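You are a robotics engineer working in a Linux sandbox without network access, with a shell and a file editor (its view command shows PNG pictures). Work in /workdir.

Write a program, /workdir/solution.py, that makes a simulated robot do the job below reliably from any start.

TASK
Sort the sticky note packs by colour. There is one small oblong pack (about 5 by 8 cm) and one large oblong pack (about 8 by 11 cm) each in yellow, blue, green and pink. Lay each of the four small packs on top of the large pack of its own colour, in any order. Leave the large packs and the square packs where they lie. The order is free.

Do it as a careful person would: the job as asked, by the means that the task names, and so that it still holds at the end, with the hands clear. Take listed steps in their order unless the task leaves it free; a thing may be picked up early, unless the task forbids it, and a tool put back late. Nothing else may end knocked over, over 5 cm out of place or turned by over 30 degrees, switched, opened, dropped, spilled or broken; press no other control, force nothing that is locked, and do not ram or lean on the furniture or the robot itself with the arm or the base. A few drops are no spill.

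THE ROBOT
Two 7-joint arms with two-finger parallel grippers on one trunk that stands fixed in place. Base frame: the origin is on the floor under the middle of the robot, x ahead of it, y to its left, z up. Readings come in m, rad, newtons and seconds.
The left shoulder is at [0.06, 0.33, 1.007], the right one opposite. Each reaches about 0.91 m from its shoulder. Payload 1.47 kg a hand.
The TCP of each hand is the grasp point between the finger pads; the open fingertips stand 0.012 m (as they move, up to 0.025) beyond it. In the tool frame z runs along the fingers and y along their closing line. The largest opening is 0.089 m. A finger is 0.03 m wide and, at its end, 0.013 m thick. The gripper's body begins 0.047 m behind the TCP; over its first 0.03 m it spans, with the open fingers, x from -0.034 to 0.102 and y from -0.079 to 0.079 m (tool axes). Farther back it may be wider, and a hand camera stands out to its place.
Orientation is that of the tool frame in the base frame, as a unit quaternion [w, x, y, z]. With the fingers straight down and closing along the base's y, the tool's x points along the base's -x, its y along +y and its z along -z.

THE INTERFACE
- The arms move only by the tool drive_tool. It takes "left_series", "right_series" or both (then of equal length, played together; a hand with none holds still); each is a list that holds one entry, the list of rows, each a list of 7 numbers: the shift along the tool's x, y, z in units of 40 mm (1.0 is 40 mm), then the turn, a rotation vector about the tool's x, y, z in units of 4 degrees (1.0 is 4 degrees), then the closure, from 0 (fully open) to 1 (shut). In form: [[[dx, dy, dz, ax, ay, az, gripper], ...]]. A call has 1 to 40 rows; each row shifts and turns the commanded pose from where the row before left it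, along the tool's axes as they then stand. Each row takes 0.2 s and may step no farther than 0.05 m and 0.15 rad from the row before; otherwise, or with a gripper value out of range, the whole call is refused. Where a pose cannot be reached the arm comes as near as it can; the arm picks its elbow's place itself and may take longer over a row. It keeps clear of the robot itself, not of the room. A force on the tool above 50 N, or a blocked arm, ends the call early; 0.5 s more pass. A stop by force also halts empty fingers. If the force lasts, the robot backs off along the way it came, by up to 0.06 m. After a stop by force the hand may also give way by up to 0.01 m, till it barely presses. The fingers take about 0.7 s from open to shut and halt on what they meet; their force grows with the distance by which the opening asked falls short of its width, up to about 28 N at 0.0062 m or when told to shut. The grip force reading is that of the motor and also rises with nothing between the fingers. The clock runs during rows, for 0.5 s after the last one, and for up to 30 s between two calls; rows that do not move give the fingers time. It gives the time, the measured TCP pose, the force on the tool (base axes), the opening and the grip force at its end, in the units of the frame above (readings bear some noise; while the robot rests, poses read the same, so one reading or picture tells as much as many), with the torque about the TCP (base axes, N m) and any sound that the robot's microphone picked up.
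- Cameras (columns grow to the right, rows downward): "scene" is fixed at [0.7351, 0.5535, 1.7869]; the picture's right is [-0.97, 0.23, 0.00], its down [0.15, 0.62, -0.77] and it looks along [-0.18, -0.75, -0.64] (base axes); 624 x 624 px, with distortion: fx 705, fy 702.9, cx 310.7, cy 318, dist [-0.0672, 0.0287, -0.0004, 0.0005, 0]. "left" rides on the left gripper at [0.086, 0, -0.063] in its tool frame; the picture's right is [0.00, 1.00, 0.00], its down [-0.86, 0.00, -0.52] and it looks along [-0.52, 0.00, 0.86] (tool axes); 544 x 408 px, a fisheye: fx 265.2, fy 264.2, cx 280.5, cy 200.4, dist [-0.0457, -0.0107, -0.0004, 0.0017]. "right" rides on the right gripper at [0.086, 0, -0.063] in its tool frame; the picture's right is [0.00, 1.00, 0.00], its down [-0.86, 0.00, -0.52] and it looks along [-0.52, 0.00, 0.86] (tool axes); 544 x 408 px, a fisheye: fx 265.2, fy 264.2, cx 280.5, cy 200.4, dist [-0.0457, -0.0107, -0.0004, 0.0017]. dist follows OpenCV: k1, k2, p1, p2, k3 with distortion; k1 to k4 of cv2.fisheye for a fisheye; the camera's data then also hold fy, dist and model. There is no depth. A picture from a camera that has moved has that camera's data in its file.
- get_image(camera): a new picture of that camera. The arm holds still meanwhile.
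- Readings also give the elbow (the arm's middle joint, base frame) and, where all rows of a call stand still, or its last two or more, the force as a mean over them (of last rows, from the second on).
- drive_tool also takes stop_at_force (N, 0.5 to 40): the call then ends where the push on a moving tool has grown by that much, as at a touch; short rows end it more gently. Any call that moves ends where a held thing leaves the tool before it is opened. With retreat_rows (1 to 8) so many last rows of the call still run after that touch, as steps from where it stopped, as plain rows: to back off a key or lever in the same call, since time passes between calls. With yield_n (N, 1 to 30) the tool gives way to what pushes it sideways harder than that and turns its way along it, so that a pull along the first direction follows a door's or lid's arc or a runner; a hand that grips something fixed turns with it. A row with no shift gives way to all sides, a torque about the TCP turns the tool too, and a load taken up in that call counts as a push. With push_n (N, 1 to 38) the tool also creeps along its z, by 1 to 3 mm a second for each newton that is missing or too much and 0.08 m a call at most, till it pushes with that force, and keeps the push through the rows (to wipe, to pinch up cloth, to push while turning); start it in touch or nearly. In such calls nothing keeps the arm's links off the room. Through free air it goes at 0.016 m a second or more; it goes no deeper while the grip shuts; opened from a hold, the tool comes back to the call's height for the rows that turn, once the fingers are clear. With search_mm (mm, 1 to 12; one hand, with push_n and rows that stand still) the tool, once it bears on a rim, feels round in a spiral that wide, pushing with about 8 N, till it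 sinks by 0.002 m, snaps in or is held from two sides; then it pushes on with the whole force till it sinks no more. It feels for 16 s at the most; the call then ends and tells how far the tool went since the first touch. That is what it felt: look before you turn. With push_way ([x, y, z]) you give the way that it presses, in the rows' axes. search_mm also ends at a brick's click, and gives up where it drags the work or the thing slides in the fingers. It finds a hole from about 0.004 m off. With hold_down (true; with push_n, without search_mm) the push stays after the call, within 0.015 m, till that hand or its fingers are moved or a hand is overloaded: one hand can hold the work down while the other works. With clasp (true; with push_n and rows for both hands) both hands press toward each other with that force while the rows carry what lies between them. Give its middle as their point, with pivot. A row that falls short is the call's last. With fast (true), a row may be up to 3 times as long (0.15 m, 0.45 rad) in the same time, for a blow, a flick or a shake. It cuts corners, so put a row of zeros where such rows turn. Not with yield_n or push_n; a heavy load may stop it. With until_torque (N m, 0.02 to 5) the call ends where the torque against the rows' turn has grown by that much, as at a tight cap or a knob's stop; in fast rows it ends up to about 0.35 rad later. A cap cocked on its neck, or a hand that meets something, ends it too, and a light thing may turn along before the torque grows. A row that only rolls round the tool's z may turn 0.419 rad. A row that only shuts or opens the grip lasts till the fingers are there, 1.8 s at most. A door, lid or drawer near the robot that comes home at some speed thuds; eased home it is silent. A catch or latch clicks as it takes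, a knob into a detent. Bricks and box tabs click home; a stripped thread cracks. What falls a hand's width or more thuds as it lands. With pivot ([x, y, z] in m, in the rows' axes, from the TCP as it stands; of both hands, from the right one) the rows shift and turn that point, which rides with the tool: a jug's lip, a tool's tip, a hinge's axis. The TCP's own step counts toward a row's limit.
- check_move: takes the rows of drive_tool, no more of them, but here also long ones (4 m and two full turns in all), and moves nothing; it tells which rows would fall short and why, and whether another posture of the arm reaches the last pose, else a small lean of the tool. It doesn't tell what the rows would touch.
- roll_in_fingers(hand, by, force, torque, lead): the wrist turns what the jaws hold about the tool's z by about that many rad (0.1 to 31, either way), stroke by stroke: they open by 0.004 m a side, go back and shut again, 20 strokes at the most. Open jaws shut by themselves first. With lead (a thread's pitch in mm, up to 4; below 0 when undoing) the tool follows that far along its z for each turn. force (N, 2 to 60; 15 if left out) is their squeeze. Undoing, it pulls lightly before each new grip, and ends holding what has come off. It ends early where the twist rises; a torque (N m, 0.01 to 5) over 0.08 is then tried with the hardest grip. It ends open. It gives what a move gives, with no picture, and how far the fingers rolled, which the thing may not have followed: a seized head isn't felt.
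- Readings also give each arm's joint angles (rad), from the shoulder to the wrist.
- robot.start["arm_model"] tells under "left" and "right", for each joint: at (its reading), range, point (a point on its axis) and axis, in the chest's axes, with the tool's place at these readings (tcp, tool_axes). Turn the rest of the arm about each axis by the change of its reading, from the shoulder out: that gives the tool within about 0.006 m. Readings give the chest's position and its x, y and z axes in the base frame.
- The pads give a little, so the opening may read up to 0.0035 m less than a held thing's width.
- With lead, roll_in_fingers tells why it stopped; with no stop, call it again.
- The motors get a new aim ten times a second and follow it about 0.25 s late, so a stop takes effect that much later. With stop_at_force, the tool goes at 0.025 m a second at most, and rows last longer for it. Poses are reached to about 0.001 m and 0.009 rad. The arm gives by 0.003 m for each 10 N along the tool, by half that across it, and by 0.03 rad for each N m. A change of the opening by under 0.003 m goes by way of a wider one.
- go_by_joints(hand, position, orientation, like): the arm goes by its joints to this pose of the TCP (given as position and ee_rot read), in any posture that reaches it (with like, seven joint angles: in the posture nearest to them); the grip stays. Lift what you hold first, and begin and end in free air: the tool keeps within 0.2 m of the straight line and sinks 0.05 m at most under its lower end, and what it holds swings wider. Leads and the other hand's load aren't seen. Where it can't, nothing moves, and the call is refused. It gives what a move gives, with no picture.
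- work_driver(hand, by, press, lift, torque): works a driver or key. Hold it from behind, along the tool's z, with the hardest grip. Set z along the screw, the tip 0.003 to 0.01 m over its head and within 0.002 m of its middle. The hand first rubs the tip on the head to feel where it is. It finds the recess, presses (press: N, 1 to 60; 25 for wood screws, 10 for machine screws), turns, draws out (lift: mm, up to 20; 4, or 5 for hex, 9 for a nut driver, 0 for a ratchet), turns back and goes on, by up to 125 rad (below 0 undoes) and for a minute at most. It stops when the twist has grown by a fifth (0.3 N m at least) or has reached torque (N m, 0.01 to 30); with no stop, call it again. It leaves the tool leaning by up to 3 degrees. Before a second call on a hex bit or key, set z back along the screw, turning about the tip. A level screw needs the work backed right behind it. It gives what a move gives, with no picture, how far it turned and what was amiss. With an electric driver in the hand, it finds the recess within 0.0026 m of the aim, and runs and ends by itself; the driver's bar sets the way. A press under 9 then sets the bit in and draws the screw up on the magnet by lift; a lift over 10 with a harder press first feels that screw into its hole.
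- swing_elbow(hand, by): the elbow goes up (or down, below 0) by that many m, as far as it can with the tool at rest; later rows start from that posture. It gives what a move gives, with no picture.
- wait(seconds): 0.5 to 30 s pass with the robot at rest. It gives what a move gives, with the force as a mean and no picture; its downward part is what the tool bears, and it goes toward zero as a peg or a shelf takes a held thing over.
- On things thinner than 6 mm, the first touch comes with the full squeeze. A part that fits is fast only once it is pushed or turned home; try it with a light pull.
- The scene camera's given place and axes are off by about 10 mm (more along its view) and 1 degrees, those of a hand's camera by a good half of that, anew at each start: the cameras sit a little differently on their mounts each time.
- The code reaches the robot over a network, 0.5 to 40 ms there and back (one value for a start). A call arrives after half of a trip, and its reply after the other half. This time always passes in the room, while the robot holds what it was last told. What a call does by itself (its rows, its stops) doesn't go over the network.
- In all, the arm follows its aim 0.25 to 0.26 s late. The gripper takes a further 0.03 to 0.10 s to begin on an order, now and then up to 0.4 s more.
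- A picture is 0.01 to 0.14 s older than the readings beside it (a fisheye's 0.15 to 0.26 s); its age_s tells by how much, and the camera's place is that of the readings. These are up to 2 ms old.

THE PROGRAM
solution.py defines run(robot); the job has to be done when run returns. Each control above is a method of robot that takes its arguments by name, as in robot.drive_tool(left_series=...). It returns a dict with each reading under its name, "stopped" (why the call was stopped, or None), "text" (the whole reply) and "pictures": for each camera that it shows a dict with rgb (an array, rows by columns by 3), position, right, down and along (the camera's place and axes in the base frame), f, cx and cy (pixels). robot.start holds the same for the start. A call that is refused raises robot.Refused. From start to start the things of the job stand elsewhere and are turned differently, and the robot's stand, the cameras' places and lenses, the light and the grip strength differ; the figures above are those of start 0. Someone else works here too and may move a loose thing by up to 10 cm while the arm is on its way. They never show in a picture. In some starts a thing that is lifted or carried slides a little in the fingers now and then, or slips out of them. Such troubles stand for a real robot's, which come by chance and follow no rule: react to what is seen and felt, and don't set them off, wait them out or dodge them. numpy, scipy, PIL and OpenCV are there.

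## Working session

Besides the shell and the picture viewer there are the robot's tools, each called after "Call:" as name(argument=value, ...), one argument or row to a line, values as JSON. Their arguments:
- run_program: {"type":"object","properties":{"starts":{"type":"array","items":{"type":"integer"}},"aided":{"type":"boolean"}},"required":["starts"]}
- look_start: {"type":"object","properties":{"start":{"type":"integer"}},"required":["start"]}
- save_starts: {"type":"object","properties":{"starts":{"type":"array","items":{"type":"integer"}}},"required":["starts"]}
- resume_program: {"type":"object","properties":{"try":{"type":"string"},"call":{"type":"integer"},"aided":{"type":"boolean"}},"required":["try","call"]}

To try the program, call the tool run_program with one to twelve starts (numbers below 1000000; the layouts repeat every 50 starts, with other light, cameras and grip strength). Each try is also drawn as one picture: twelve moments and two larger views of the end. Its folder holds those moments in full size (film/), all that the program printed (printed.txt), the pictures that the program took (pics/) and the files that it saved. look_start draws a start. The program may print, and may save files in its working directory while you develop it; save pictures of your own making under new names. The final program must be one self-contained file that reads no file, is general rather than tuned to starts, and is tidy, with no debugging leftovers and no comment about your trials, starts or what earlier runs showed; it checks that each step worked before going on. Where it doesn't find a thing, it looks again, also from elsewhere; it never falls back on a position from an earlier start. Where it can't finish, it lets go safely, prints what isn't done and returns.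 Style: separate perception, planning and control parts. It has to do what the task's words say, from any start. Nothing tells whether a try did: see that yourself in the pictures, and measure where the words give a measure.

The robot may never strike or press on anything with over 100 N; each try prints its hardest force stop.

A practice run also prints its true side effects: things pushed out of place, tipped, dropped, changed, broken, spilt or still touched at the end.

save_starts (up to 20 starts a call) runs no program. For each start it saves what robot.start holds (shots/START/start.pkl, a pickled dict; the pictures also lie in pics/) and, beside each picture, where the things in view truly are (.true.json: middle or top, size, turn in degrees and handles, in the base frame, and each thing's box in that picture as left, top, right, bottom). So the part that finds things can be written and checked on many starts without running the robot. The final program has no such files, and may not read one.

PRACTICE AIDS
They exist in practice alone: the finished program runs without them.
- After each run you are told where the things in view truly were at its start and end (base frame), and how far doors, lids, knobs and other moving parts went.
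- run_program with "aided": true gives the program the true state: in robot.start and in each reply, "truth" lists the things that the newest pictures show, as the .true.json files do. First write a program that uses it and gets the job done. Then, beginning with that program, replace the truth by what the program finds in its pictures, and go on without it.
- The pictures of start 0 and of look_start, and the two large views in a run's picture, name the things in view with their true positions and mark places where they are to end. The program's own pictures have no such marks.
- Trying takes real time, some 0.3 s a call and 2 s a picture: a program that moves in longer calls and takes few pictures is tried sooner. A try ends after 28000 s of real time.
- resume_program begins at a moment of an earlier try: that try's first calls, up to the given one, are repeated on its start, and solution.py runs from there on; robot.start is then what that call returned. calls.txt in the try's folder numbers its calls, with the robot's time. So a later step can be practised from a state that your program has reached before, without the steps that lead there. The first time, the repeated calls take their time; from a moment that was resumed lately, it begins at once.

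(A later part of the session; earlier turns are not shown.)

```bash
cd /workdir && cat src/d_planning.py
```

```text
# ======================================================================================
# Planning
# ======================================================================================
# A tool pose is the pinch point (the fingertips' lower corner when they hold a small pack), then
# heading, roll and pitch. The tool always leans back, camera uppermost: that lengthens the reach,
# keeps the hand off the back panel and lets the camera look straight down.

FINGERS_DOWN = np.diag([1.0, -1.0, -1.0])
PINCH = np.array([-FINGER_HALF_WIDTH, 0.0, fingertip_reach(GRIP_WIDTH)])
CAMERA = np.array([0.086, 0.0, -0.063])
CAMERA_TILT = 31 * DEG
HAND_OUTLINE = np.concatenate([
    box_points([-0.012, 0.012], [-0.088, -0.07, 0.07, 0.088], [-0.075, -0.045]),    # knuckles
    box_points([-0.018, 0.018], [-0.062, 0.062], [-0.04, -0.015]),                  # finger links
    box_points([-0.036, 0.036], [-0.055, 0.055], [-0.15, -0.095, -0.04]),           # body
    box_points([-0.061], [-0.02, 0.02], [-0.117, -0.073]),                          # box on its back
    box_points([0.114], [-0.016, 0.016], [-0.08]),                                  # camera
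    box_points([0.102], [-0.016, 0.016], [-0.05]),
    box_points([-0.04, 0.04], [-0.05, 0.05], [-0.29, -0.22]),                       # wrist
])
ARM_RADIUS = 0.06
MARGIN = 0.005
CARRY_HEIGHT = 0.032        # of a carried pack's underside
TRAVEL_HEIGHT = 0.05        # of empty fingers
LANE = 0.175                # depth at which packs are carried along the shelf
STAND_OFF = 0.11            # a carried pack stops this far before its place, so that both are in view


def tool_frame(poses):
    """TCP positions and tool axes of tool poses."""
    axes = turned(poses[..., 3], poses[..., 4], poses[..., 5]) @ FINGERS_DOWN
    return poses[..., :3] - axes @ PINCH, axes


def tool_pose(position, axes):
    return np.r_[position + axes @ PINCH, Rotation.from_matrix(axes @ FINGERS_DOWN).as_euler("ZXY")]


def tool_points(poses, points):
    position, axes = tool_frame(poses)
    return position[..., None, :] + points @ np.swapaxes(axes, -1, -2)


def finger_points(narrow, wide):
    """The lower edges of both fingers, over all that they sweep between two openings."""
    tip = fingertip_reach(narrow)
    span = np.linspace(narrow / 2 + 0.001, wide / 2 + FINGER_THICKNESS, 4)
    span = np.r_[span, -span]
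    return np.concatenate([box_points(np.linspace(-1, 1, 7) * FINGER_HALF_WIDTH, span, [tip]),
                           box_points([-FINGER_HALF_WIDTH], span, tip - np.linspace(0.005, 0.025, 5))])


def moved(pose, shift=(0, 0), up=0.0, turn=0.0):
    return pose + np.r_[shift, up, turn, 0, 0]


def interpolate(path, step, turn):
    """Poses along a path of waypoints, the first one left out."""
    poses = []
    for start, end in zip(path, path[1:]):
        swing = np.linalg.norm(end[3:] - start[3:])
        length = np.linalg.norm(end[:3] - start[:3]) + np.linalg.norm(PINCH) * swing
        count = int(np.ceil(max(length / step, swing / turn, 1)))
        poses.append(np.linspace(start, end, count + 1)[1:])
    return np.concatenate(poses)


@dataclass
class Grip:
    """How a small pack sits in the hand: the tool's lean to it, and the pinch point in its frame."""
    lean: float
    pinch: np.ndarray

    def tool_at(self, poses):
        axes = turned(poses[..., 3], poses[..., 4], poses[..., 5])
        return np.concatenate([poses[..., :3] + axes @ self.pinch, poses[..., 3:] - [0, 0, self.lean]], axis=-1)

    def pack_at(self, poses):
        angles = poses[..., 3:] + [0, 0, self.lean]
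        axes = turned(angles[..., 0], angles[..., 1], angles[..., 2])
        return np.concatenate([poses[..., :3] - axes @ self.pinch, angles], axis=-1)


@dataclass
class Grasp:
    hand: str
    grip: Grip
    pose: np.ndarray
    opening: float
    cost: float


@dataclass
class Transfer:
    """Pick a small pack up and lay it down: on its large pack, or at a spot from where that is possible."""
    grasp: Grasp
    spot: np.ndarray = None

    @property
    def hand(self):
        return self.grasp.hand

    @property
    def pose(self):
        return self.grasp.pose

    @property
    def opening(self):
        return self.grasp.opening


@dataclass
class Slide:
    """Press on a small pack with both fingertips and draw it to where it can be gripped."""
    hand: str
    pose: np.ndarray
    end: np.ndarray
    opening: float = 0.016


class Reach:
    """What one arm can reach, from the robot's model of it."""

    def __init__(self, model, chest_position, chest_axes):
        points, axes = np.array(model["point"]), np.array(model["axis"])
        tool_z = np.array(model["tool_axes"])[2]
        self.shoulder = np.array(chest_position) + points[0] @ np.array(chest_axes)
        self.stretch = np.linalg.norm(points[3] - points[0]) + np.linalg.norm(points[4] - points[3])
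        self.tool_length = (model["tcp"] - points[4]) @ tool_z
        self.wrist_offset = np.linalg.norm(np.cross(model["tcp"] - points[4], tool_z))
        self.roll_sense = -np.sign(axes[6] @ tool_z)

    def azimuth(self, points):
        return bearing(points[..., :2] - self.shoulder[:2])

    def outward(self, poses):
        """The same poses, with headings counted from straight away from the shoulder."""
        poses = np.array(poses, float)
        azimuth = self.azimuth(poses)
        poses[..., 3] = azimuth + wrap(poses[..., 3] - azimuth)
        return poses

    def wrist(self, poses):
        position, axes = tool_frame(poses)
        along = axes[..., 2]
        flange = position - self.tool_length * along
        home = self.shoulder - flange
        home -= along * np.sum(home * along, axis=-1, keepdims=True)
        return flange + self.wrist_offset * home / np.linalg.norm(home, axis=-1, keepdims=True)

    def slack(self, poses):
        """How far the arm is from being fully stretched or folded."""
        distance = np.linalg.norm(self.wrist(poses) - self.shoulder, axis=-1)
        return np.minimum(self.stretch - 0.004 - distance, (distance - 0.19) / 2)


class Joints:
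    """The arm's posture. The elbow is uppermost when the upper arm is not rolled about itself."""
    UPPER_ARM = 2

    def __init__(self, model, chest_position):
        self.at, self.points, self.axes = (np.array(model[key]) for key in ("at", "point", "axis"))
        self.tcp, self.tool_axes = np.array(model["tcp"]), np.array(model["tool_axes"]).T
        self.chest = np.array(chest_position)

    def forward(self, angles):
        """The TCP, the tool's axes and the Jacobian."""
        turn, shift, points, axes = np.eye(3), self.chest, [], []
        steps = Rotation.from_rotvec(self.axes * (angles - self.at)[:, None]).as_matrix()
        for point, axis, step in zip(self.points, self.axes, steps):
            points.append(turn @ point + shift)
            axes.append(turn @ axis)
            turn = turn @ step
            shift = points[-1] - turn @ point
        tcp = turn @ self.tcp + shift
        return tcp, turn @ self.tool_axes, np.c_[np.cross(axes, tcp - points), axes].T

    def nearest(self, angles, position, axes, free=1.0):
        """The posture for a tool frame that moves the free joints least, as the robot itself picks it."""
        for _ in range(6):
            tcp, tool_axes, jacobian = self.forward(angles)
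            error = np.r_[position - tcp, Rotation.from_matrix(axes @ tool_axes.T).as_rotvec()]
            jacobian = jacobian * free
            angles = angles + jacobian.T @ np.linalg.solve(jacobian @ jacobian.T + 1e-3 * np.eye(6), error)
        return angles

    def rows_until_rolled(self, angles, poses, limit):
        """How many of the poses can be followed before the upper arm has rolled past a limit."""
        for count, frame in enumerate(zip(*tool_frame(poses))):
            angles = self.nearest(angles, *frame)
            if abs(angles[self.UPPER_ARM]) > limit:
                return count
        return len(poses)

    def elbow_raised(self, angles, stray=0.004):
        """A posture with the elbow higher and the tool where it is; the tool strays only a little on the way."""
        position, axes, _ = self.forward(angles)
        rolled = np.arange(len(angles)) == self.UPPER_ARM
        best = angles
        for roll in np.linspace(angles[self.UPPER_ARM], 0, 9)[1:]:
            trial = self.nearest(np.where(rolled, roll, best), position, axes, ~rolled)
            if max(np.linalg.norm(self.forward(q)[0] - position) for q in (trial, (angles + trial) / 2)) > stray:
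                break
            best = trial
        return best


class Planner:
    LEANS = np.array([40, 35, 45, 30, 50, 25, 55]) * DEG
    OFFSETS = (0.0, -0.008, 0.008, -0.016, -0.022)
    TWISTS = np.array([0, 11, -11, 22, -22]) * DEG      # the closing fingers turn a pack into line
    OPENINGS = np.array([0.078, 0.072, 0.067])

    def __init__(self, world, reaches):
        self.world, self.reaches = world, reaches
        self.placing_costs = {}

    # ---- single poses ----

    def clearance(self, hand, poses):
        """How far the hand and forearm stay from the fixtures; the fingertips may touch the counter."""
        shelf, counter, reach = self.world.shelf, self.world.height, self.reaches[hand]
        fingers = box_points([-FINGER_HALF_WIDTH, FINGER_HALF_WIDTH], [-0.052, 0.052], [PINCH[2]])
        points = tool_points(poses, np.concatenate([fingers, HAND_OUTLINE]))
        wrist = reach.wrist(poses)[..., None, :]
        forearm = wrist + np.array([0, 0.2, 0.4])[:, None] * (reach.shoulder + 0.15 * UP - wrist)
        return np.minimum.reduce([shelf.clearance(points, counter).min(axis=-1),
                                  points[..., len(fingers):, 2].min(axis=-1) - counter - THICKNESS,
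                                  shelf.clearance(forearm, counter).min(axis=-1) - ARM_RADIUS,
                                  wrist[..., 0, 2] - counter - 2 * THICKNESS - ARM_RADIUS])

    def strain(self, hand, poses):
        """A cost that grows near the limits of reach and near the fixtures, and is infinite beyond them."""
        reach = self.reaches[hand]
        slack, clearance = reach.slack(poses), self.clearance(hand, poses) - MARGIN
        twist = np.abs(wrap(poses[..., 3] - reach.azimuth(poses)))
        cost = np.clip(1 - slack / 0.03, 0, None) + np.clip(1 - clearance / 0.015, 0, None) + 0.15 * twist ** 2
        return np.where((slack > 0) & (clearance > 0) & (twist < 140 * DEG), cost, np.inf)

    def rise_needed(self, points, obstacles, margin):
        """How far points must rise to be clear of the counter and of packs."""
        rise = (self.world.height - points[..., 2]).max(axis=-1)
        for pack in obstacles:
            local = pack.local(points)
            inside = (np.abs(local[..., :2]) < pack.half + margin).all(axis=-1)
            rise = np.maximum(rise, np.where(inside, -local[..., 2], -np.inf).max(axis=-1))
        return rise

    def neighbours(self, small, near):
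        return [p for p in self.world.packs if (p.kind, p.colour) != ("small", small.colour)
                and np.linalg.norm(p.xy - near[:2]) < 0.16]

    def supports(self, small):
        return [p for p in self.neighbours(small, small.xy) if len(small.overlap(p, WRAPPER))]

    def grasps(self, small, hands=HANDS, twists=(0.0,)):
        """All ways to grip a small pack across its width, the best first."""
        obstacles, found = self.neighbours(small, small.xy), []
        under = self.supports(small)
        leans, offsets = (a.ravel() for a in np.meshgrid(self.LEANS, self.OFFSETS))
        pinches = np.c_[offsets, 0 * offsets, 0 * offsets + 0.001 - THICKNESS]
        liking = 1.5 * np.abs(leans - 40 * DEG) + 40 * np.abs(offsets)
        for end, twist in itertools.product((0, np.pi), twists):
            gripped = small.axes @ turned(end + twist)
            angles = Rotation.from_matrix(gripped).as_euler("ZXY")
            poses = np.c_[small.pose[:3] + pinches @ (small.axes @ turned(end)).T, angles - np.outer(leans, [0, 0, 1])]
            strains = {hand: np.maximum(self.strain(hand, poses), self.strain(hand, moved(poses, up=0.03)))
                       for hand in hands if self.reaches[hand].slack(poses).max() > 0}
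            if all(np.isinf(strain).all() for strain in strains.values()):
                continue
            may_turn = {pinch[0]: twist == 0 or self.is_free(small.at([*(pose[:3] - gripped @ pinch), *angles]), -0.003, under)
                        for pose, pinch in zip(poses[::len(self.LEANS)], pinches[::len(self.LEANS)])}
            openings = self.OPENINGS + 0.022 * abs(twist)
            rises = np.array([self.rise_needed(tool_points(poses, finger_points(GRIP_WIDTH, opening)), obstacles, 0.004)
                              for opening in openings]).clip(0, None)
            crowding = rises * 300 + 0.3 * np.arange(len(openings))[:, None]
            for hand, strain in strains.items():
                for i, k in enumerate(crowding.argmin(axis=0)):
                    if np.isfinite(strain[i]) and rises[k, i] < 0.0045 and may_turn[offsets[i]]:
                        pose = self.reaches[hand].outward(moved(poses[i], up=rises[k, i]))
                        cost = strain[i] + liking[i] + crowding[k, i] + 1.8 * abs(twist)
                        found.append(Grasp(hand, Grip(leans[i], pinches[i] + rises[k, i] * UP), pose, openings[k], cost))
        return sorted(found, key=lambda grasp: grasp.cost)

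    def placement(self, hand, grip, large, leeway=0.0):
        """Cost and pose of the neatest way to lay the held pack in the middle of a large one."""
        shelf = self.world.shelf
        turns, backs, tips = (a.ravel() for a in np.meshgrid(
            np.arange(0, 360, 10) * DEG, [0, 0.004, 0.008] if leeway else [0, 0.004], np.unique([0, -leeway, leeway])))
        headings = large.heading + turns
        poses = np.c_[large.xy - backs[:, None] * direction(headings).T,
                      np.full(len(turns), large.pose[2] + THICKNESS), headings, 0 * turns, tips]
        grid = Pack(large.colour, "small", np.zeros(6)).grid(inset=0.001)
        tops = poses[:, None, :3] + grid @ np.swapaxes(turned(headings), -1, -2)
        overhang = (np.abs(large.local(tops)[..., :2]) - large.half).clip(0, None).max(axis=(1, 2))
        tools = grip.tool_at(poses)
        cost = np.maximum(self.strain(hand, tools), self.strain(hand, moved(tools, up=0.02)))
        cost += overhang * 120 + backs * 100 + np.abs(tips) * 12
        cost[shelf.depth(tops).min(axis=1) < WRAPPER + 0.002] = np.inf
        best = cost.argmin()
        return cost[best], self.reaches[hand].outward(poses[best])

    def direct(self, small, large, hands=HANDS, twists=(0.0,)):
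        """Grasps with which one hand can take the small pack to the large one, each with its cost and end pose."""
        options = []
        for grasp in self.grasps(small, hands, twists):
            if options and grasp.cost > min(cost for cost, _, _ in options) + 0.5:
                break
            key = (grasp.hand, grasp.grip.lean, grasp.grip.pinch[0], large.pose.tobytes())
            if key not in self.placing_costs:
                self.placing_costs[key] = self.placement(grasp.hand, grasp.grip, large)
            cost, goal = self.placing_costs[key]
            if np.isfinite(cost):
                options.append((grasp.cost + cost, grasp, goal))
        return sorted(options, key=lambda option: option[0])

    def is_free(self, small, margin, ignoring=()):
        """Whether a small pack can lie here, on the counter itself."""
        shelf, corners = self.world.shelf, small.corners()
        return (min(shelf.depth(corners).min(), shelf.along(corners).min()) > margin and
                not any(len(small.overlap(p, margin / 2)) for p in self.neighbours(small, small.xy) if p not in ignoring))

    # ---- what to do next with a pack ----

    def steps(self, small, large, hand_in_use):
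        """Possible next steps for a small pack, the most direct first."""
        options = self.direct(small, large, twists=self.TWISTS)
        for _, grasp, goal in sorted(options, key=lambda o: o[0] + 0.7 * (o[1].hand != hand_in_use)):
            if self.can_carry(grasp, goal):
                yield Transfer(grasp)
        yield from self.relays(small, large)
        yield from self.slides(small, large)

    def placing_hands(self, large):
        grips = [Grip(lean, np.array([offset, 0, -THICKNESS])) for lean in self.LEANS for offset in (0, min(self.OFFSETS))]
        return [hand for hand in HANDS if any(np.isfinite(self.placement(hand, grip, large)[0]) for grip in grips)]

    def relays(self, small, large):
        """Transfers to a free spot from where the pack can be taken on with another grip or the other hand."""
        grasps, shelf, top = self.grasps(small, twists=self.TWISTS), self.world.shelf, self.world.height + THICKNESS
        takers = self.placing_hands(large) if grasps else []
        givers = [g for hand in HANDS for g in [g for g in grasps if g.hand == hand][:5]]

        def distance(spot, hands):
            return min((np.linalg.norm(spot - self.reaches[hand].shoulder[:2]) for hand in hands), default=np.inf)

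        spots = [shelf.point(along, depth) for along in np.arange(0.06, shelf.length - 0.1, 0.03)
                 for depth in np.arange(0.11, shelf.table_depth, 0.03)]
        spots = [s for s in spots if shelf.carries(s) and max(distance(s, takers), distance(s, {g.hand for g in givers})) < 0.85]
        spots.sort(key=lambda s: np.linalg.norm(s - small.xy) + np.linalg.norm(s - large.xy) + 2 * distance(s, takers))
        for spot, heading in itertools.product(spots, np.arange(0, 180, 20) * DEG):
            there = small.at([*spot, top, heading, 0, 0])
            if not self.is_free(there, 0.025) or not self.easy_to_take(there, large, takers):
                continue
            for grasp, turn in itertools.product(sorted(givers, key=lambda g: g.cost), (0, np.pi)):
                goal = self.reaches[grasp.hand].outward(moved(there.pose, turn=turn))
                if self.strain(grasp.hand, grasp.grip.tool_at(goal)) < 1.5 and self.can_carry(grasp, goal):
                    yield Transfer(grasp, goal)
                    break

    def easy_to_take(self, small, large, hands, limit=1.5):
        return any(grasp.cost < limit for _, grasp, _ in self.direct(small, large, hands))

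    def slides(self, small, large):
        """Slides after which the pack can be gripped with room to spare, the shortest first.

        A pack that lies on another is slid only a little, as it may drag that one along.
        """
        shelf, under, takers = self.world.shelf, self.supports(small), self.placing_hands(large)
        if any(p.dragged > 0.03 for p in under):
            return
        lengths, turns = ([0.02], [0]) if under else ([0.03, 0.05, 0.075, 0.1, 0.13], np.arange(-60, 61, 30) * DEG)
        shifts = [length * direction(way) for length in lengths for way in shelf.facing + np.arange(0, 360, 20) * DEG]
        moves = []
        for shift, turn in sorted(itertools.product(shifts, turns), key=lambda m: np.linalg.norm(m[0]) + 0.07 * abs(m[1])):
            *way, there = map(small.at, np.linspace(small.pose, moved(small.pose, shift, turn=turn), 6)[1:])
            if (shelf.carries(there.xy) and self.is_free(there, 0.01, under)
                    and all(self.is_free(pack, -0.003, under) for pack in way)):
                moves.append((shift, turn, there))
        tests = (lambda pack: self.easy_to_take(pack, large, takers),
                 lambda pack: self.direct(pack, large, takers, self.TWISTS),
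                 lambda pack: self.grasps(pack, twists=self.TWISTS))
        for test, (shift, turn, there) in itertools.product(tests, moves):
            slide = self.slide(small, shift, turn)
            if slide is not None and test(there):
                yield slide

    def slide(self, small, shift, turn):
        options = []
        for hand, reach in self.reaches.items():
            headings, leans = (a.ravel() for a in np.meshgrid(np.arange(-90, 91, 10) * DEG, self.LEANS))
            starts = np.c_[np.tile(small.pose[:3], (len(leans), 1)), reach.azimuth(small.xy) + headings, 0 * leans, -leans]
            ends = moved(starts, shift, turn=turn)
            costs = np.max([self.strain(hand, poses) for poses in (moved(starts, up=0.03), starts, (starts + ends) / 2, ends)],
                           axis=0) + np.abs(leans - 40 * DEG)
            best = costs.argmin()
            options.append((costs[best], Slide(hand, starts[best], ends[best])))
        cost, slide = min(options, key=lambda option: option[0])
        return slide if np.isfinite(cost) else None

    # ---- paths ----

    def is_clear(self, hand, path):
        """Whether a path is in reach and clear; it may leave a start that is not."""
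        poses = interpolate(path, 0.015, 0.1)
        reach = self.reaches[hand]
        return (reach.slack(poses).min() > min(0, reach.slack(path[0])) - 0.002 and
                self.clearance(hand, poses).min() > min(MARGIN, self.clearance(hand, path[0])) - 0.002)

    def lifted(self, grasp):
        """Tool poses that lift a gripped pack and bring it level."""
        pack = grasp.grip.pack_at(grasp.pose)
        back = -0.01 * self.world.shelf.inward * (self.world.shelf.depth(pack) < 0.08)
        height = max(self.world.height + CARRY_HEIGHT + THICKNESS, pack[2] + 0.015)
        return [moved(grasp.pose, back / 3, up=0.01), grasp.grip.tool_at(np.r_[pack[:2] + back, height, pack[3], 0, 0])]

    def stand_off(self, goal):
        """Where the carried pack stops, before its place, for a last look."""
        shelf = self.world.shelf
        spot = goal[:2] - STAND_OFF * direction(goal[3])
        along, depth = shelf.along(spot), shelf.depth(spot)
        if not shelf.carries(spot) or along < 0.06:
            spot = shelf.point(max(along, 0.06), min(depth, shelf.SAFE_DEPTH - 0.02))
        return np.r_[spot, self.world.height + CARRY_HEIGHT + THICKNESS, goal[3], 0, 0]

    def can_carry(self, grasp, goal):
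        halt = self.stand_off(goal)
        return (next(self.carry_paths(grasp.hand, grasp.grip, self.lifted(grasp)[-1], halt), None) is not None and
                self.is_clear(grasp.hand, self.lowering(grasp.grip, grasp.grip.tool_at(halt), goal)))

    def lowering(self, grip, start, goal):
        """Tool path from the stand-off to just above the pack's place."""
        over = moved(goal, up=0.008)
        before = moved(goal, 0.15 * (grip.pack_at(start) - goal)[:2], up=0.02)
        return [start, grip.tool_at(before), grip.tool_at(over)]

    def carry_paths(self, hand, grip, start, goal):
        """Low tool paths that keep the held pack over the shelf or the table, the shortest first."""
        shelf, first = self.world.shelf, grip.pack_at(start)
        onward = np.sign(shelf.along(goal) - shelf.along(first))
        corner = [shelf.point(shelf.table_start + 0.005, shelf.SAFE_DEPTH - 0.005), shelf.point(shelf.table_start - 0.08, LANE)]
        routes = [[], corner[:1], corner, corner[::-1]]
        routes += [[shelf.point(shelf.along(first) + onward * ahead, depth)]
                   for ahead in (0.06, 0.0) for depth in (LANE - 0.04, LANE, LANE + 0.04)]
        routes = [np.array([first[:2], *route, goal[:2]]) for route in routes]

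        def risk(route):
            spots = interpolate([np.r_[spot, 0, 0, 0, 0] for spot in route], 0.01, 1)
            spots = spots[np.linalg.norm(spots[:, :2] - first[:2], axis=1) > (0 if shelf.carries(first) else 0.07)]
            near_edge = (shelf.depth(spots) > LANE + 0.02) & (shelf.along(spots) < shelf.table_start - 0.03)
            return len(spots) + near_edge.sum() + 1000 * (~shelf.carries(spots)).sum()

        for route in sorted((r for r in routes if risk(r) < 1000), key=risk):
            travelled = np.r_[0, np.cumsum(np.linalg.norm(np.diff(route, axis=0), axis=1))] + 1e-9 * np.arange(len(route))
            for begin, end in ((0, 0.6), (0, 1), (0.3, 1), (0, 0.25), (0, 0.001), (0.7, 1), (0.999, 1)):
                marks = np.unique(np.r_[travelled, begin * travelled[-1], end * travelled[-1]])
                share = np.clip((marks / travelled[-1] - begin) / (end - begin), 0, 1)
                poses = first + share[:, None] * (goal - first)
                poses[:, :2] = np.transpose([np.interp(marks, travelled, route[:, k]) for k in range(2)])
                path = list(grip.tool_at(poses))
                if self.is_clear(hand, path):
                    yield path

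    def drawn_back(self, hand, pose):
        """A pose above and behind this one, with room to turn the hand."""
        shelf, shoulder = self.world.shelf, self.reaches[hand].shoulder[:2]
        spot = pose[:2] - shelf.inward * max(0, 0.17 + shelf.doubt - shelf.depth(pose))
        radius = np.linalg.norm(spot - shoulder)
        spot = shoulder + (spot - shoulder) * np.clip(radius, 0.42, 0.6) / radius
        return np.r_[spot, max(pose[2], self.world.height + 0.18), pose[3], 0, max(pose[5], -35 * DEG)]

    def travel_paths(self, hand, start, goal):
        """Paths of an empty hand, the shortest first."""
        reach, level = self.reaches[hand], self.world.height + TRAVEL_HEIGHT
        rise, fall = (moved(pose, up=max(0, level - pose[2])) for pose in (start, goal))
        rise[:2] += 0.4 * (rise[2] - start[2]) * self.homeward(hand, start)
        fall[:2] += 0.4 * (fall[2] - goal[2]) * self.homeward(hand, goal)
        leave, arrive = self.drawn_back(hand, rise), self.drawn_back(hand, fall)
        middle = (leave + arrive) / 2
        middle[:2] = reach.shoulder[:2] + 0.45 * direction(reach.azimuth(middle))
        middle[2] += 0.05
        for via in ([], [arrive], [leave], [leave, arrive], [leave, middle, arrive]):
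            path = [start, rise, *via, fall, goal]
            path = [start] + [b for a, b in zip(path, path[1:]) if np.abs(a - b).max() > 1e-6]
            if len(path) == 1 or self.is_clear(hand, path):
                yield path

    def homeward(self, hand, pose):
        return -direction(self.reaches[hand].azimuth(pose))

    def hover(self, hand, pose):
        """A pose over a pack from where the camera sees it and its surroundings."""
        level = pose * [1, 1, 1, 1, 0, 1]
        options = np.array([moved(level, home * self.homeward(hand, pose) - back * direction(pose[3]), up=0.055)
                            for home in (0, 0.02, 0.04, 0.06) for back in (0.035, 0.05, 0.02, 0)])
        return options[np.isfinite(self.strain(hand, options)).argmax()]

    def viewpoints(self, hand, target, height, turn=0.0, lean=35 * DEG, aside=0.0):
        """Poses from which the hand's camera sees a spot, as near as may be to the wished-for one, with their costs."""
        reach, shelf = self.reaches[hand], self.world.shelf
        azimuth = reach.azimuth(target)
        turns, leans, backs, outs = (a.ravel() for a in np.meshgrid(
            np.arange(-60, 61, 15) * DEG, np.array([-10, 0, 10, 20]) * DEG, np.arange(0, 0.31, 0.03), np.arange(0, 0.21, 0.04)))
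        headings, leans = azimuth + turn + turns, lean + leans
        ahead = height * np.tan(lean - CAMERA_TILT + 6 * DEG) * direction(headings).T
        cameras = np.c_[target[:2] + aside * shelf.along_axis - ahead - np.outer(backs, direction(azimuth))
                        - np.outer(outs, shelf.inward), np.full(len(backs), self.world.height + height)]
        axes = turned(headings, 0, -leans) @ FINGERS_DOWN
        poses = np.c_[cameras + axes @ (PINCH - CAMERA), headings, 0 * leans, -leans]
        sight = np.einsum("ni,nij->nj", np.r_[target[:2], self.world.height] - cameras, axes)
        upward = np.arctan2(sight[:, 0], sight[:, 2]) + CAMERA_TILT
        sideways = np.arcsin(sight[:, 1] / np.linalg.norm(sight, axis=1))
        costs = 0.3 * self.strain(hand, poses) + np.abs(turns) + np.abs(leans - lean) + 2 * (backs + outs) / height
        costs[(upward < -8 * DEG) | (upward > 30 * DEG) | (np.abs(sideways) > 38 * DEG)] = np.inf
        costs[poses[:, 2] < self.world.height + TRAVEL_HEIGHT] = np.inf
        return [(costs[i], poses[i]) for i in np.argsort(costs)[:40:8] if np.isfinite(costs[i])]

    def rest(self, hand):
        """Where an idle hand waits, out of the other's way and above everything."""
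        shoulder = self.reaches[hand].shoulder
        way = np.sign(shoulder[1]) * 25 * DEG
        return np.r_[shoulder[:2] + 0.36 * direction(way), self.world.height + 0.29, way, 0, -15 * DEG]
```

```bash
cd /workdir && sed -n 1,330p src/e_control.py
```

```text
# ======================================================================================
# Control
# ======================================================================================

class Setback(Exception):
    """A step did not go as planned; the job goes on from what the cameras show."""


class Slipped(Setback):
    """The pack has left the fingers."""


class Arm:
    """One arm with its gripper and camera."""
    ROW_TIME, ROW_SHIFT, ROW_TURN, MAX_ROWS = 0.2, 0.04, 4 * DEG, 40
    TOUCH_FORCE, SLIDE_FORCE = 3.0, 5.0
    ROLL_LIMIT = 32 * DEG       # of the upper arm: beyond it the elbow sinks toward the counter

    def __init__(self, robot, hand):
        self.robot, self.hand = robot, hand
        self.reading = robot.start
        self.reach = Reach(robot.start["arm_model"][hand], robot.start["chest position"], robot.start["chest axes"])
        self.joints = Joints(robot.start["arm_model"][hand], robot.start["chest position"])
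        self.mount = Mount()
        self.calibrated = False
        self.closure = 0.0
        self.grip = None
        self.aim = self.pose

    def frame(self):
        w, x, y, z = self.reading[f"{self.hand}_ee_rot"]
        return np.array(self.reading[f"{self.hand}_position"]), Rotation.from_quat([x, y, z, w]).as_matrix()

    @property
    def angles(self):
        return np.array(self.reading[f"{self.hand}_joint angles"])

    @property
    def pose(self):
        """The measured tool pose; its heading tells which way round the wrist is turned."""
        pose = tool_pose(*self.frame())
        wound = self.reach.azimuth(pose) + self.reach.roll_sense * self.angles[6]
        pose[3] = wound + wrap(pose[3] - wound)
        return pose

    @property
    def opening(self):
        return self.reading[f"{self.hand}_opening"]

    @property
    def gripping(self):
        """Whether the fingers are as far apart as a small pack is wide."""
        return abs(self.opening - GRIP_WIDTH - 0.003) < 0.008

    def _rows(self, poses):
        positions, axes = tool_frame(np.concatenate([[self.aim], poses]))
        back = np.swapaxes(axes[:-1], 1, 2)
        shifts = np.einsum("nij,nj->ni", back, np.diff(positions, axis=0)) / self.ROW_SHIFT
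        turns = Rotation.from_matrix(back @ axes[1:]).as_rotvec() / self.ROW_TURN
        return np.c_[shifts, turns, np.full(len(poses), self.closure)].tolist()

    def can_follow(self, path):
        """Ask the robot whether it can follow a path without falling short or meeting itself."""
        poses = interpolate([self.aim, *path], 0.08, 0.3)
        if len(poses) > self.MAX_ROWS:
            poses = np.array(path)
        try:
            return "fall short" not in self.robot.check_move(**{f"{self.hand}_series": [self._rows(poses)]})["text"]
        except self.robot.Refused:
            return False

    def _call(self, control, **arguments):
        """Run one of the robot's controls; returns why it stopped early, if it did."""
        try:
            self.reading = control(**arguments)
        except self.robot.Refused as refusal:
            raise Setback(f"a move was refused: {refusal}") from refusal
        stopped = self.reading["stopped"]
        if self.grip is not None and (not self.gripping or "left the tool" in (stopped or "")):
            self.grip, self.aim = None, self.pose
            raise Slipped("the pack slipped out of the fingers")
        return stopped

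    def _drive(self, poses, **options):
        """Pass through poses, one a row; returns why the robot stopped early, if it did."""
        for part in np.array_split(poses, -(-len(poses) // self.MAX_ROWS)):
            stopped = self._call(self.robot.drive_tool, **{f"{self.hand}_series": [self._rows(part)]}, **options)
            lag = self.pose - part[-1]
            lag[3] = wrap(lag[3])
            miss = max(np.linalg.norm(lag[:3]), 0.15 * np.abs(lag[3:]).max())
            self.aim = part[-1] + (lag if stopped or miss > 0.005 or "push_n" in options else 0.3 * lag)
            if stopped or miss > 0.015:
                return stopped or "the arm fell short"
        return None

    def _steps(self, path, speed):
        return interpolate([self.aim, *path], speed * self.ROW_TIME, min(0.13, 2 * speed))

    def move(self, path, speed, **options):
        stopped = self._drive(self._steps(path, speed), **options)
        if stopped:
            raise Setback(stopped)

    def raise_elbow(self):
        """Bring the elbow back up if it has drifted to the side; the hand must be in free air."""
        for _ in range(4):
            roll = self.angles[Joints.UPPER_ARM]
            posture = self.joints.elbow_raised(self.angles)
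            if abs(roll) < self.ROLL_LIMIT / 2 or abs(posture[Joints.UPPER_ARM] - roll) < 4 * DEG:
                return
            try:
                stopped = self._call(self.robot.go_by_joints, hand=self.hand, like=posture.tolist(),
                                     position=self.reading[f"{self.hand}_position"],
                                     orientation=self.reading[f"{self.hand}_ee_rot"])
            except Slipped:
                raise
            except Setback:
                stopped = self._call(self.robot.swing_elbow, hand=self.hand, by=0.2)
            self.aim = self.pose
            if stopped:
                raise Setback(stopped)

    def travel(self, path, speed):
        """Move through free air, with a halt to raise the elbow wherever it would sink."""
        poses = self._steps(path, speed)
        while len(poses):
            count = max(4, self.joints.rows_until_rolled(self.angles, poses, self.ROLL_LIMIT))
            stopped = self._drive(poses[:count])
            if stopped:
                raise Setback(stopped)
            self.raise_elbow()
            poses = poses[count:]

    def feel_down(self, pose):
        """Go slowly to a pose; returns whether the tool touched something on the way."""
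        stopped = self._drive(self._steps([pose], 0.011), stop_at_force=self.TOUCH_FORCE)
        if stopped and "force" not in stopped:
            raise Setback(stopped)
        return stopped is not None

    def slide_to(self, pose):
        down = tool_frame(self.aim)[1].T @ -UP
        self.move([pose], 0.025, push_n=self.SLIDE_FORCE, push_way=down.tolist())

    def choose_opening(self, opening):
        """Set the opening that the fingers take during the next move."""
        self.closure = float(np.clip(1 - opening / MAX_OPENING, 0, 1))

    def set_fingers(self, opening):
        self.choose_opening(opening)
        self._drive(self.aim[None])

    def look(self):
        self.reading = self.robot.wait(seconds=0.5)
        picture = self.robot.get_image(camera=self.hand)["pictures"][self.hand]
        return View(picture, self.mount, self.frame(), self.opening)


class Job:
    ROUNDS = 3
    ATTEMPTS = 24           # for one pack in one round
    SURVEY_HEIGHT = 0.36    # of the camera above the counter
    CLOSE_HEIGHT = 0.2
    NEAT = 0.010            # how far a small pack's middle may be from its large pack's

    def __init__(self, robot):
        self.robot = robot
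        self.world = World()
        self.arms = {hand: Arm(robot, hand) for hand in HANDS}
        self.planner = Planner(self.world, {hand: arm.reach for hand, arm in self.arms.items()})
        self.active = None
        self.last_seen = {}
        self.failed_poses = []
        self.done = set()

    # ---- moving ----

    def travel(self, arm, goal, opening=None):
        if opening is not None:
            arm.choose_opening(opening)
        arm.raise_elbow()
        for path in self.planner.travel_paths(arm.hand, arm.aim, goal):
            if arm.can_follow(path):
                return arm.travel(path[1:] or path, 0.2)
        raise Setback("no clear way there")

    def park(self, arm):
        """Bring a hand to rest; one that has done no work yet is not turned."""
        rest = self.planner.rest(arm.hand)
        if arm.aim[5] > -10 * DEG:
            rest[3:] = arm.aim[3:] + [arm.reach.azimuth(rest) - arm.reach.azimuth(arm.aim), 0, 0]
        if np.linalg.norm(arm.aim[:3] - rest[:3]) > 0.03:
            self.travel(arm, rest, MAX_OPENING)

    def use(self, hand):
        """Make a hand the working one: the other gets out of its way, and its camera is calibrated once."""
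        arm = self.arms[hand]
        if hand != self.active:
            for other in self.arms.values():
                if other is not arm:
                    self.park(other)
            self.active = hand
        if not arm.calibrated:
            self.calibrate(arm)
        return arm

    # ---- looking ----

    def view_from(self, arm, target, height, **wishes):
        for _, pose in self.planner.viewpoints(arm.hand, target, height, **wishes):
            try:
                self.travel(arm, pose, MAX_OPENING)
            except Setback:
                continue
            return arm.look()
        raise Setback("no place to look from")

    def look_at(self, target, height, **wishes):
        """A view of a spot, by the working hand unless the other is much better placed."""
        def cost(hand):
            options = self.planner.viewpoints(hand, target, height, **wishes)
            return options[0][0] + 1.5 * (hand != self.active) if options else np.inf
        return self.view_from(self.use(min(HANDS, key=cost)), target, height, **wishes)

    def observe(self, view, held=()):
        """Update the map with a view; returns the packs that it confirms."""
        confirmed = self.world.update(view, held)
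        self.last_seen.update({(p.kind, p.colour): p.xy.copy() for p in self.world.packs})
        return confirmed

    def scene_view(self):
        return View(self.robot.get_image(camera="scene")["pictures"]["scene"], Mount())

    def calibrate(self, arm):
        """Learn how the hand's camera sits, from three differently turned views of the same packs."""
        spots = np.array([p.xy for p in self.world.packs])
        crowds = [spots[np.linalg.norm(spots - spot, axis=1) < 0.25] for spot in spots]
        crowds.sort(key=lambda crowd: abs(np.linalg.norm(crowd.mean(axis=0) - arm.reach.shoulder[:2]) - 0.55)
                    - 0.03 * len(crowd))
        first = not any(a.calibrated for a in self.arms.values())
        sense = 1 if arm.aim[3] > arm.reach.azimuth(arm.aim) else -1
        views = []
        for crowd in crowds[:3]:
            for turn, lean, height in ((60, 15, 0.30), (-45, 30, 0.27), (0, 48, 0.33)):
                try:
                    views.append(self.view_from(arm, crowd.mean(axis=0), height, turn=sense * turn * DEG, lean=lean * DEG))
                except Setback:
                    continue
            result = calibrate(views, self.world.height, 0.02 if first else 0.001) if len(views) >= 3 else None
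            if result is not None:
                arm.mount, height = result
                arm.calibrated = True
                self.world.height = height if first else self.world.height
                return views
        raise Setback(f"the {arm.hand} camera could not be calibrated")

    def sketch(self):
        """A rough map from the first pictures; if they show too little, from new ones with the hands drawn in."""
        pictures, top = self.robot.start["pictures"], self.world.height + THICKNESS
        views = [View(pictures["scene"], Mount())]
        views += [View(pictures[hand], arm.mount, arm.frame(), arm.opening) for hand, arm in self.arms.items()]
        sightings = []
        for lift in (None, 0.0, 0.08):
            if lift is not None:
                for arm in self.arms.values():
                    arm.travel([np.r_[moved(self.planner.rest(arm.hand), up=lift)[:3], arm.aim[3:]]], 0.2)
                views = [self.scene_view()] + [arm.look() for arm in self.arms.values()]
            for view in views:
                sightings += [fit.pack for fit in detect_packs(view, top)]
                packs = self.main_group(merge_sightings(sightings))
                if sum(p.kind == "large" for p in packs) >= 3 and len(packs) >= 8:
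                    self.world.packs, self.world.shelf = packs, Shelf(packs, doubt=0.06)
                    return
        raise Setback("the row of large packs is not to be seen")

    @staticmethod
    def main_group(packs):
        """The packs without stray look-alikes far from the others."""
        return [p for p in packs if sum(np.linalg.norm(p.xy - q.xy) < 0.24 for q in packs) > 1]

    def survey(self):
        """Map the packs and the shelf with a calibrated hand camera."""
        self.sketch()
        world = self.world
        hints = world.packs
        spots = [p.xy for p in hints if p.kind != "square"]
        hints = [p for p in hints if min(np.linalg.norm(p.xy - spot) for spot in spots) < 0.22]
        self.active = min(HANDS, key=lambda h: sum(np.linalg.norm(s - self.arms[h].reach.shoulder[:2]) ** 4 for s in spots))
        self.park(next(arm for hand, arm in self.arms.items() if hand != self.active))
        views = self.calibrate(self.arms[self.active])
        while spots:
            end = min(spots, key=world.shelf.along)
            crowd = [s for s in spots if np.linalg.norm(s - end) < 0.32]
            spots = [s for s in spots if np.linalg.norm(s - end) >= 0.32]
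            views.append(self.look_at(np.mean(crowd, axis=0), self.SURVEY_HEIGHT))
        world.packs = []
        for view in views:
            self.observe(view)
        for hint in hints:
            if not any(p.colour == hint.colour and np.linalg.norm(p.xy - hint.xy) < 0.07 for p in world.packs):
                with suppress(Setback):
                    self.observe(self.look_at(hint.xy, self.SURVEY_HEIGHT))
        for kind, colour in itertools.product(("large", "small"), COLOURS):
            self.locate(kind, colour)
        if sum(p.kind == "large" for p in world.packs) < 2:
            raise Setback("the row of large packs is not to be seen")
        world.packs = self.main_group(world.packs)
        world.shelf = Shelf(world.packs, doubt=0.0)

    def search_views(self, kind, colour):
        """Views in which to look for a missing pack: near its last place, where the scene camera hints, everywhere."""
        shelf, near = self.world.shelf, self.last_seen.get((kind, colour))
        close = self.CLOSE_HEIGHT if shelf.doubt == 0 else self.SURVEY_HEIGHT
        plan = [] if near is None else [(near, close, 0.0), (near, close, 0.1), (near, close, -0.1), (near, 0.3, 0.0)]
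        for target, height, aside in plan:
            yield target, dict(height=height, aside=aside)
        for fit in detect_packs(self.scene_view(), self.world.height + THICKNESS):
            if (fit.pack.kind, fit.pack.colour) == (kind, colour) and self.world.holds(fit.pack):
                yield fit.pack.xy, dict(height=close)
        for along, depth in itertools.product(np.arange(0.12, shelf.length, 0.24), np.arange(0.14, 0.7, 0.24)):
            if depth < shelf.FRONT or along > shelf.table_start - 0.12:
                yield shelf.point(along, depth), dict(height=0.27)

    def locate(self, kind, colour):
        """A pack from the map; one that is missing there is searched for."""
        if self.world.find(kind, colour) is None:
            for target, wishes in self.search_views(kind, colour):
                try:
```

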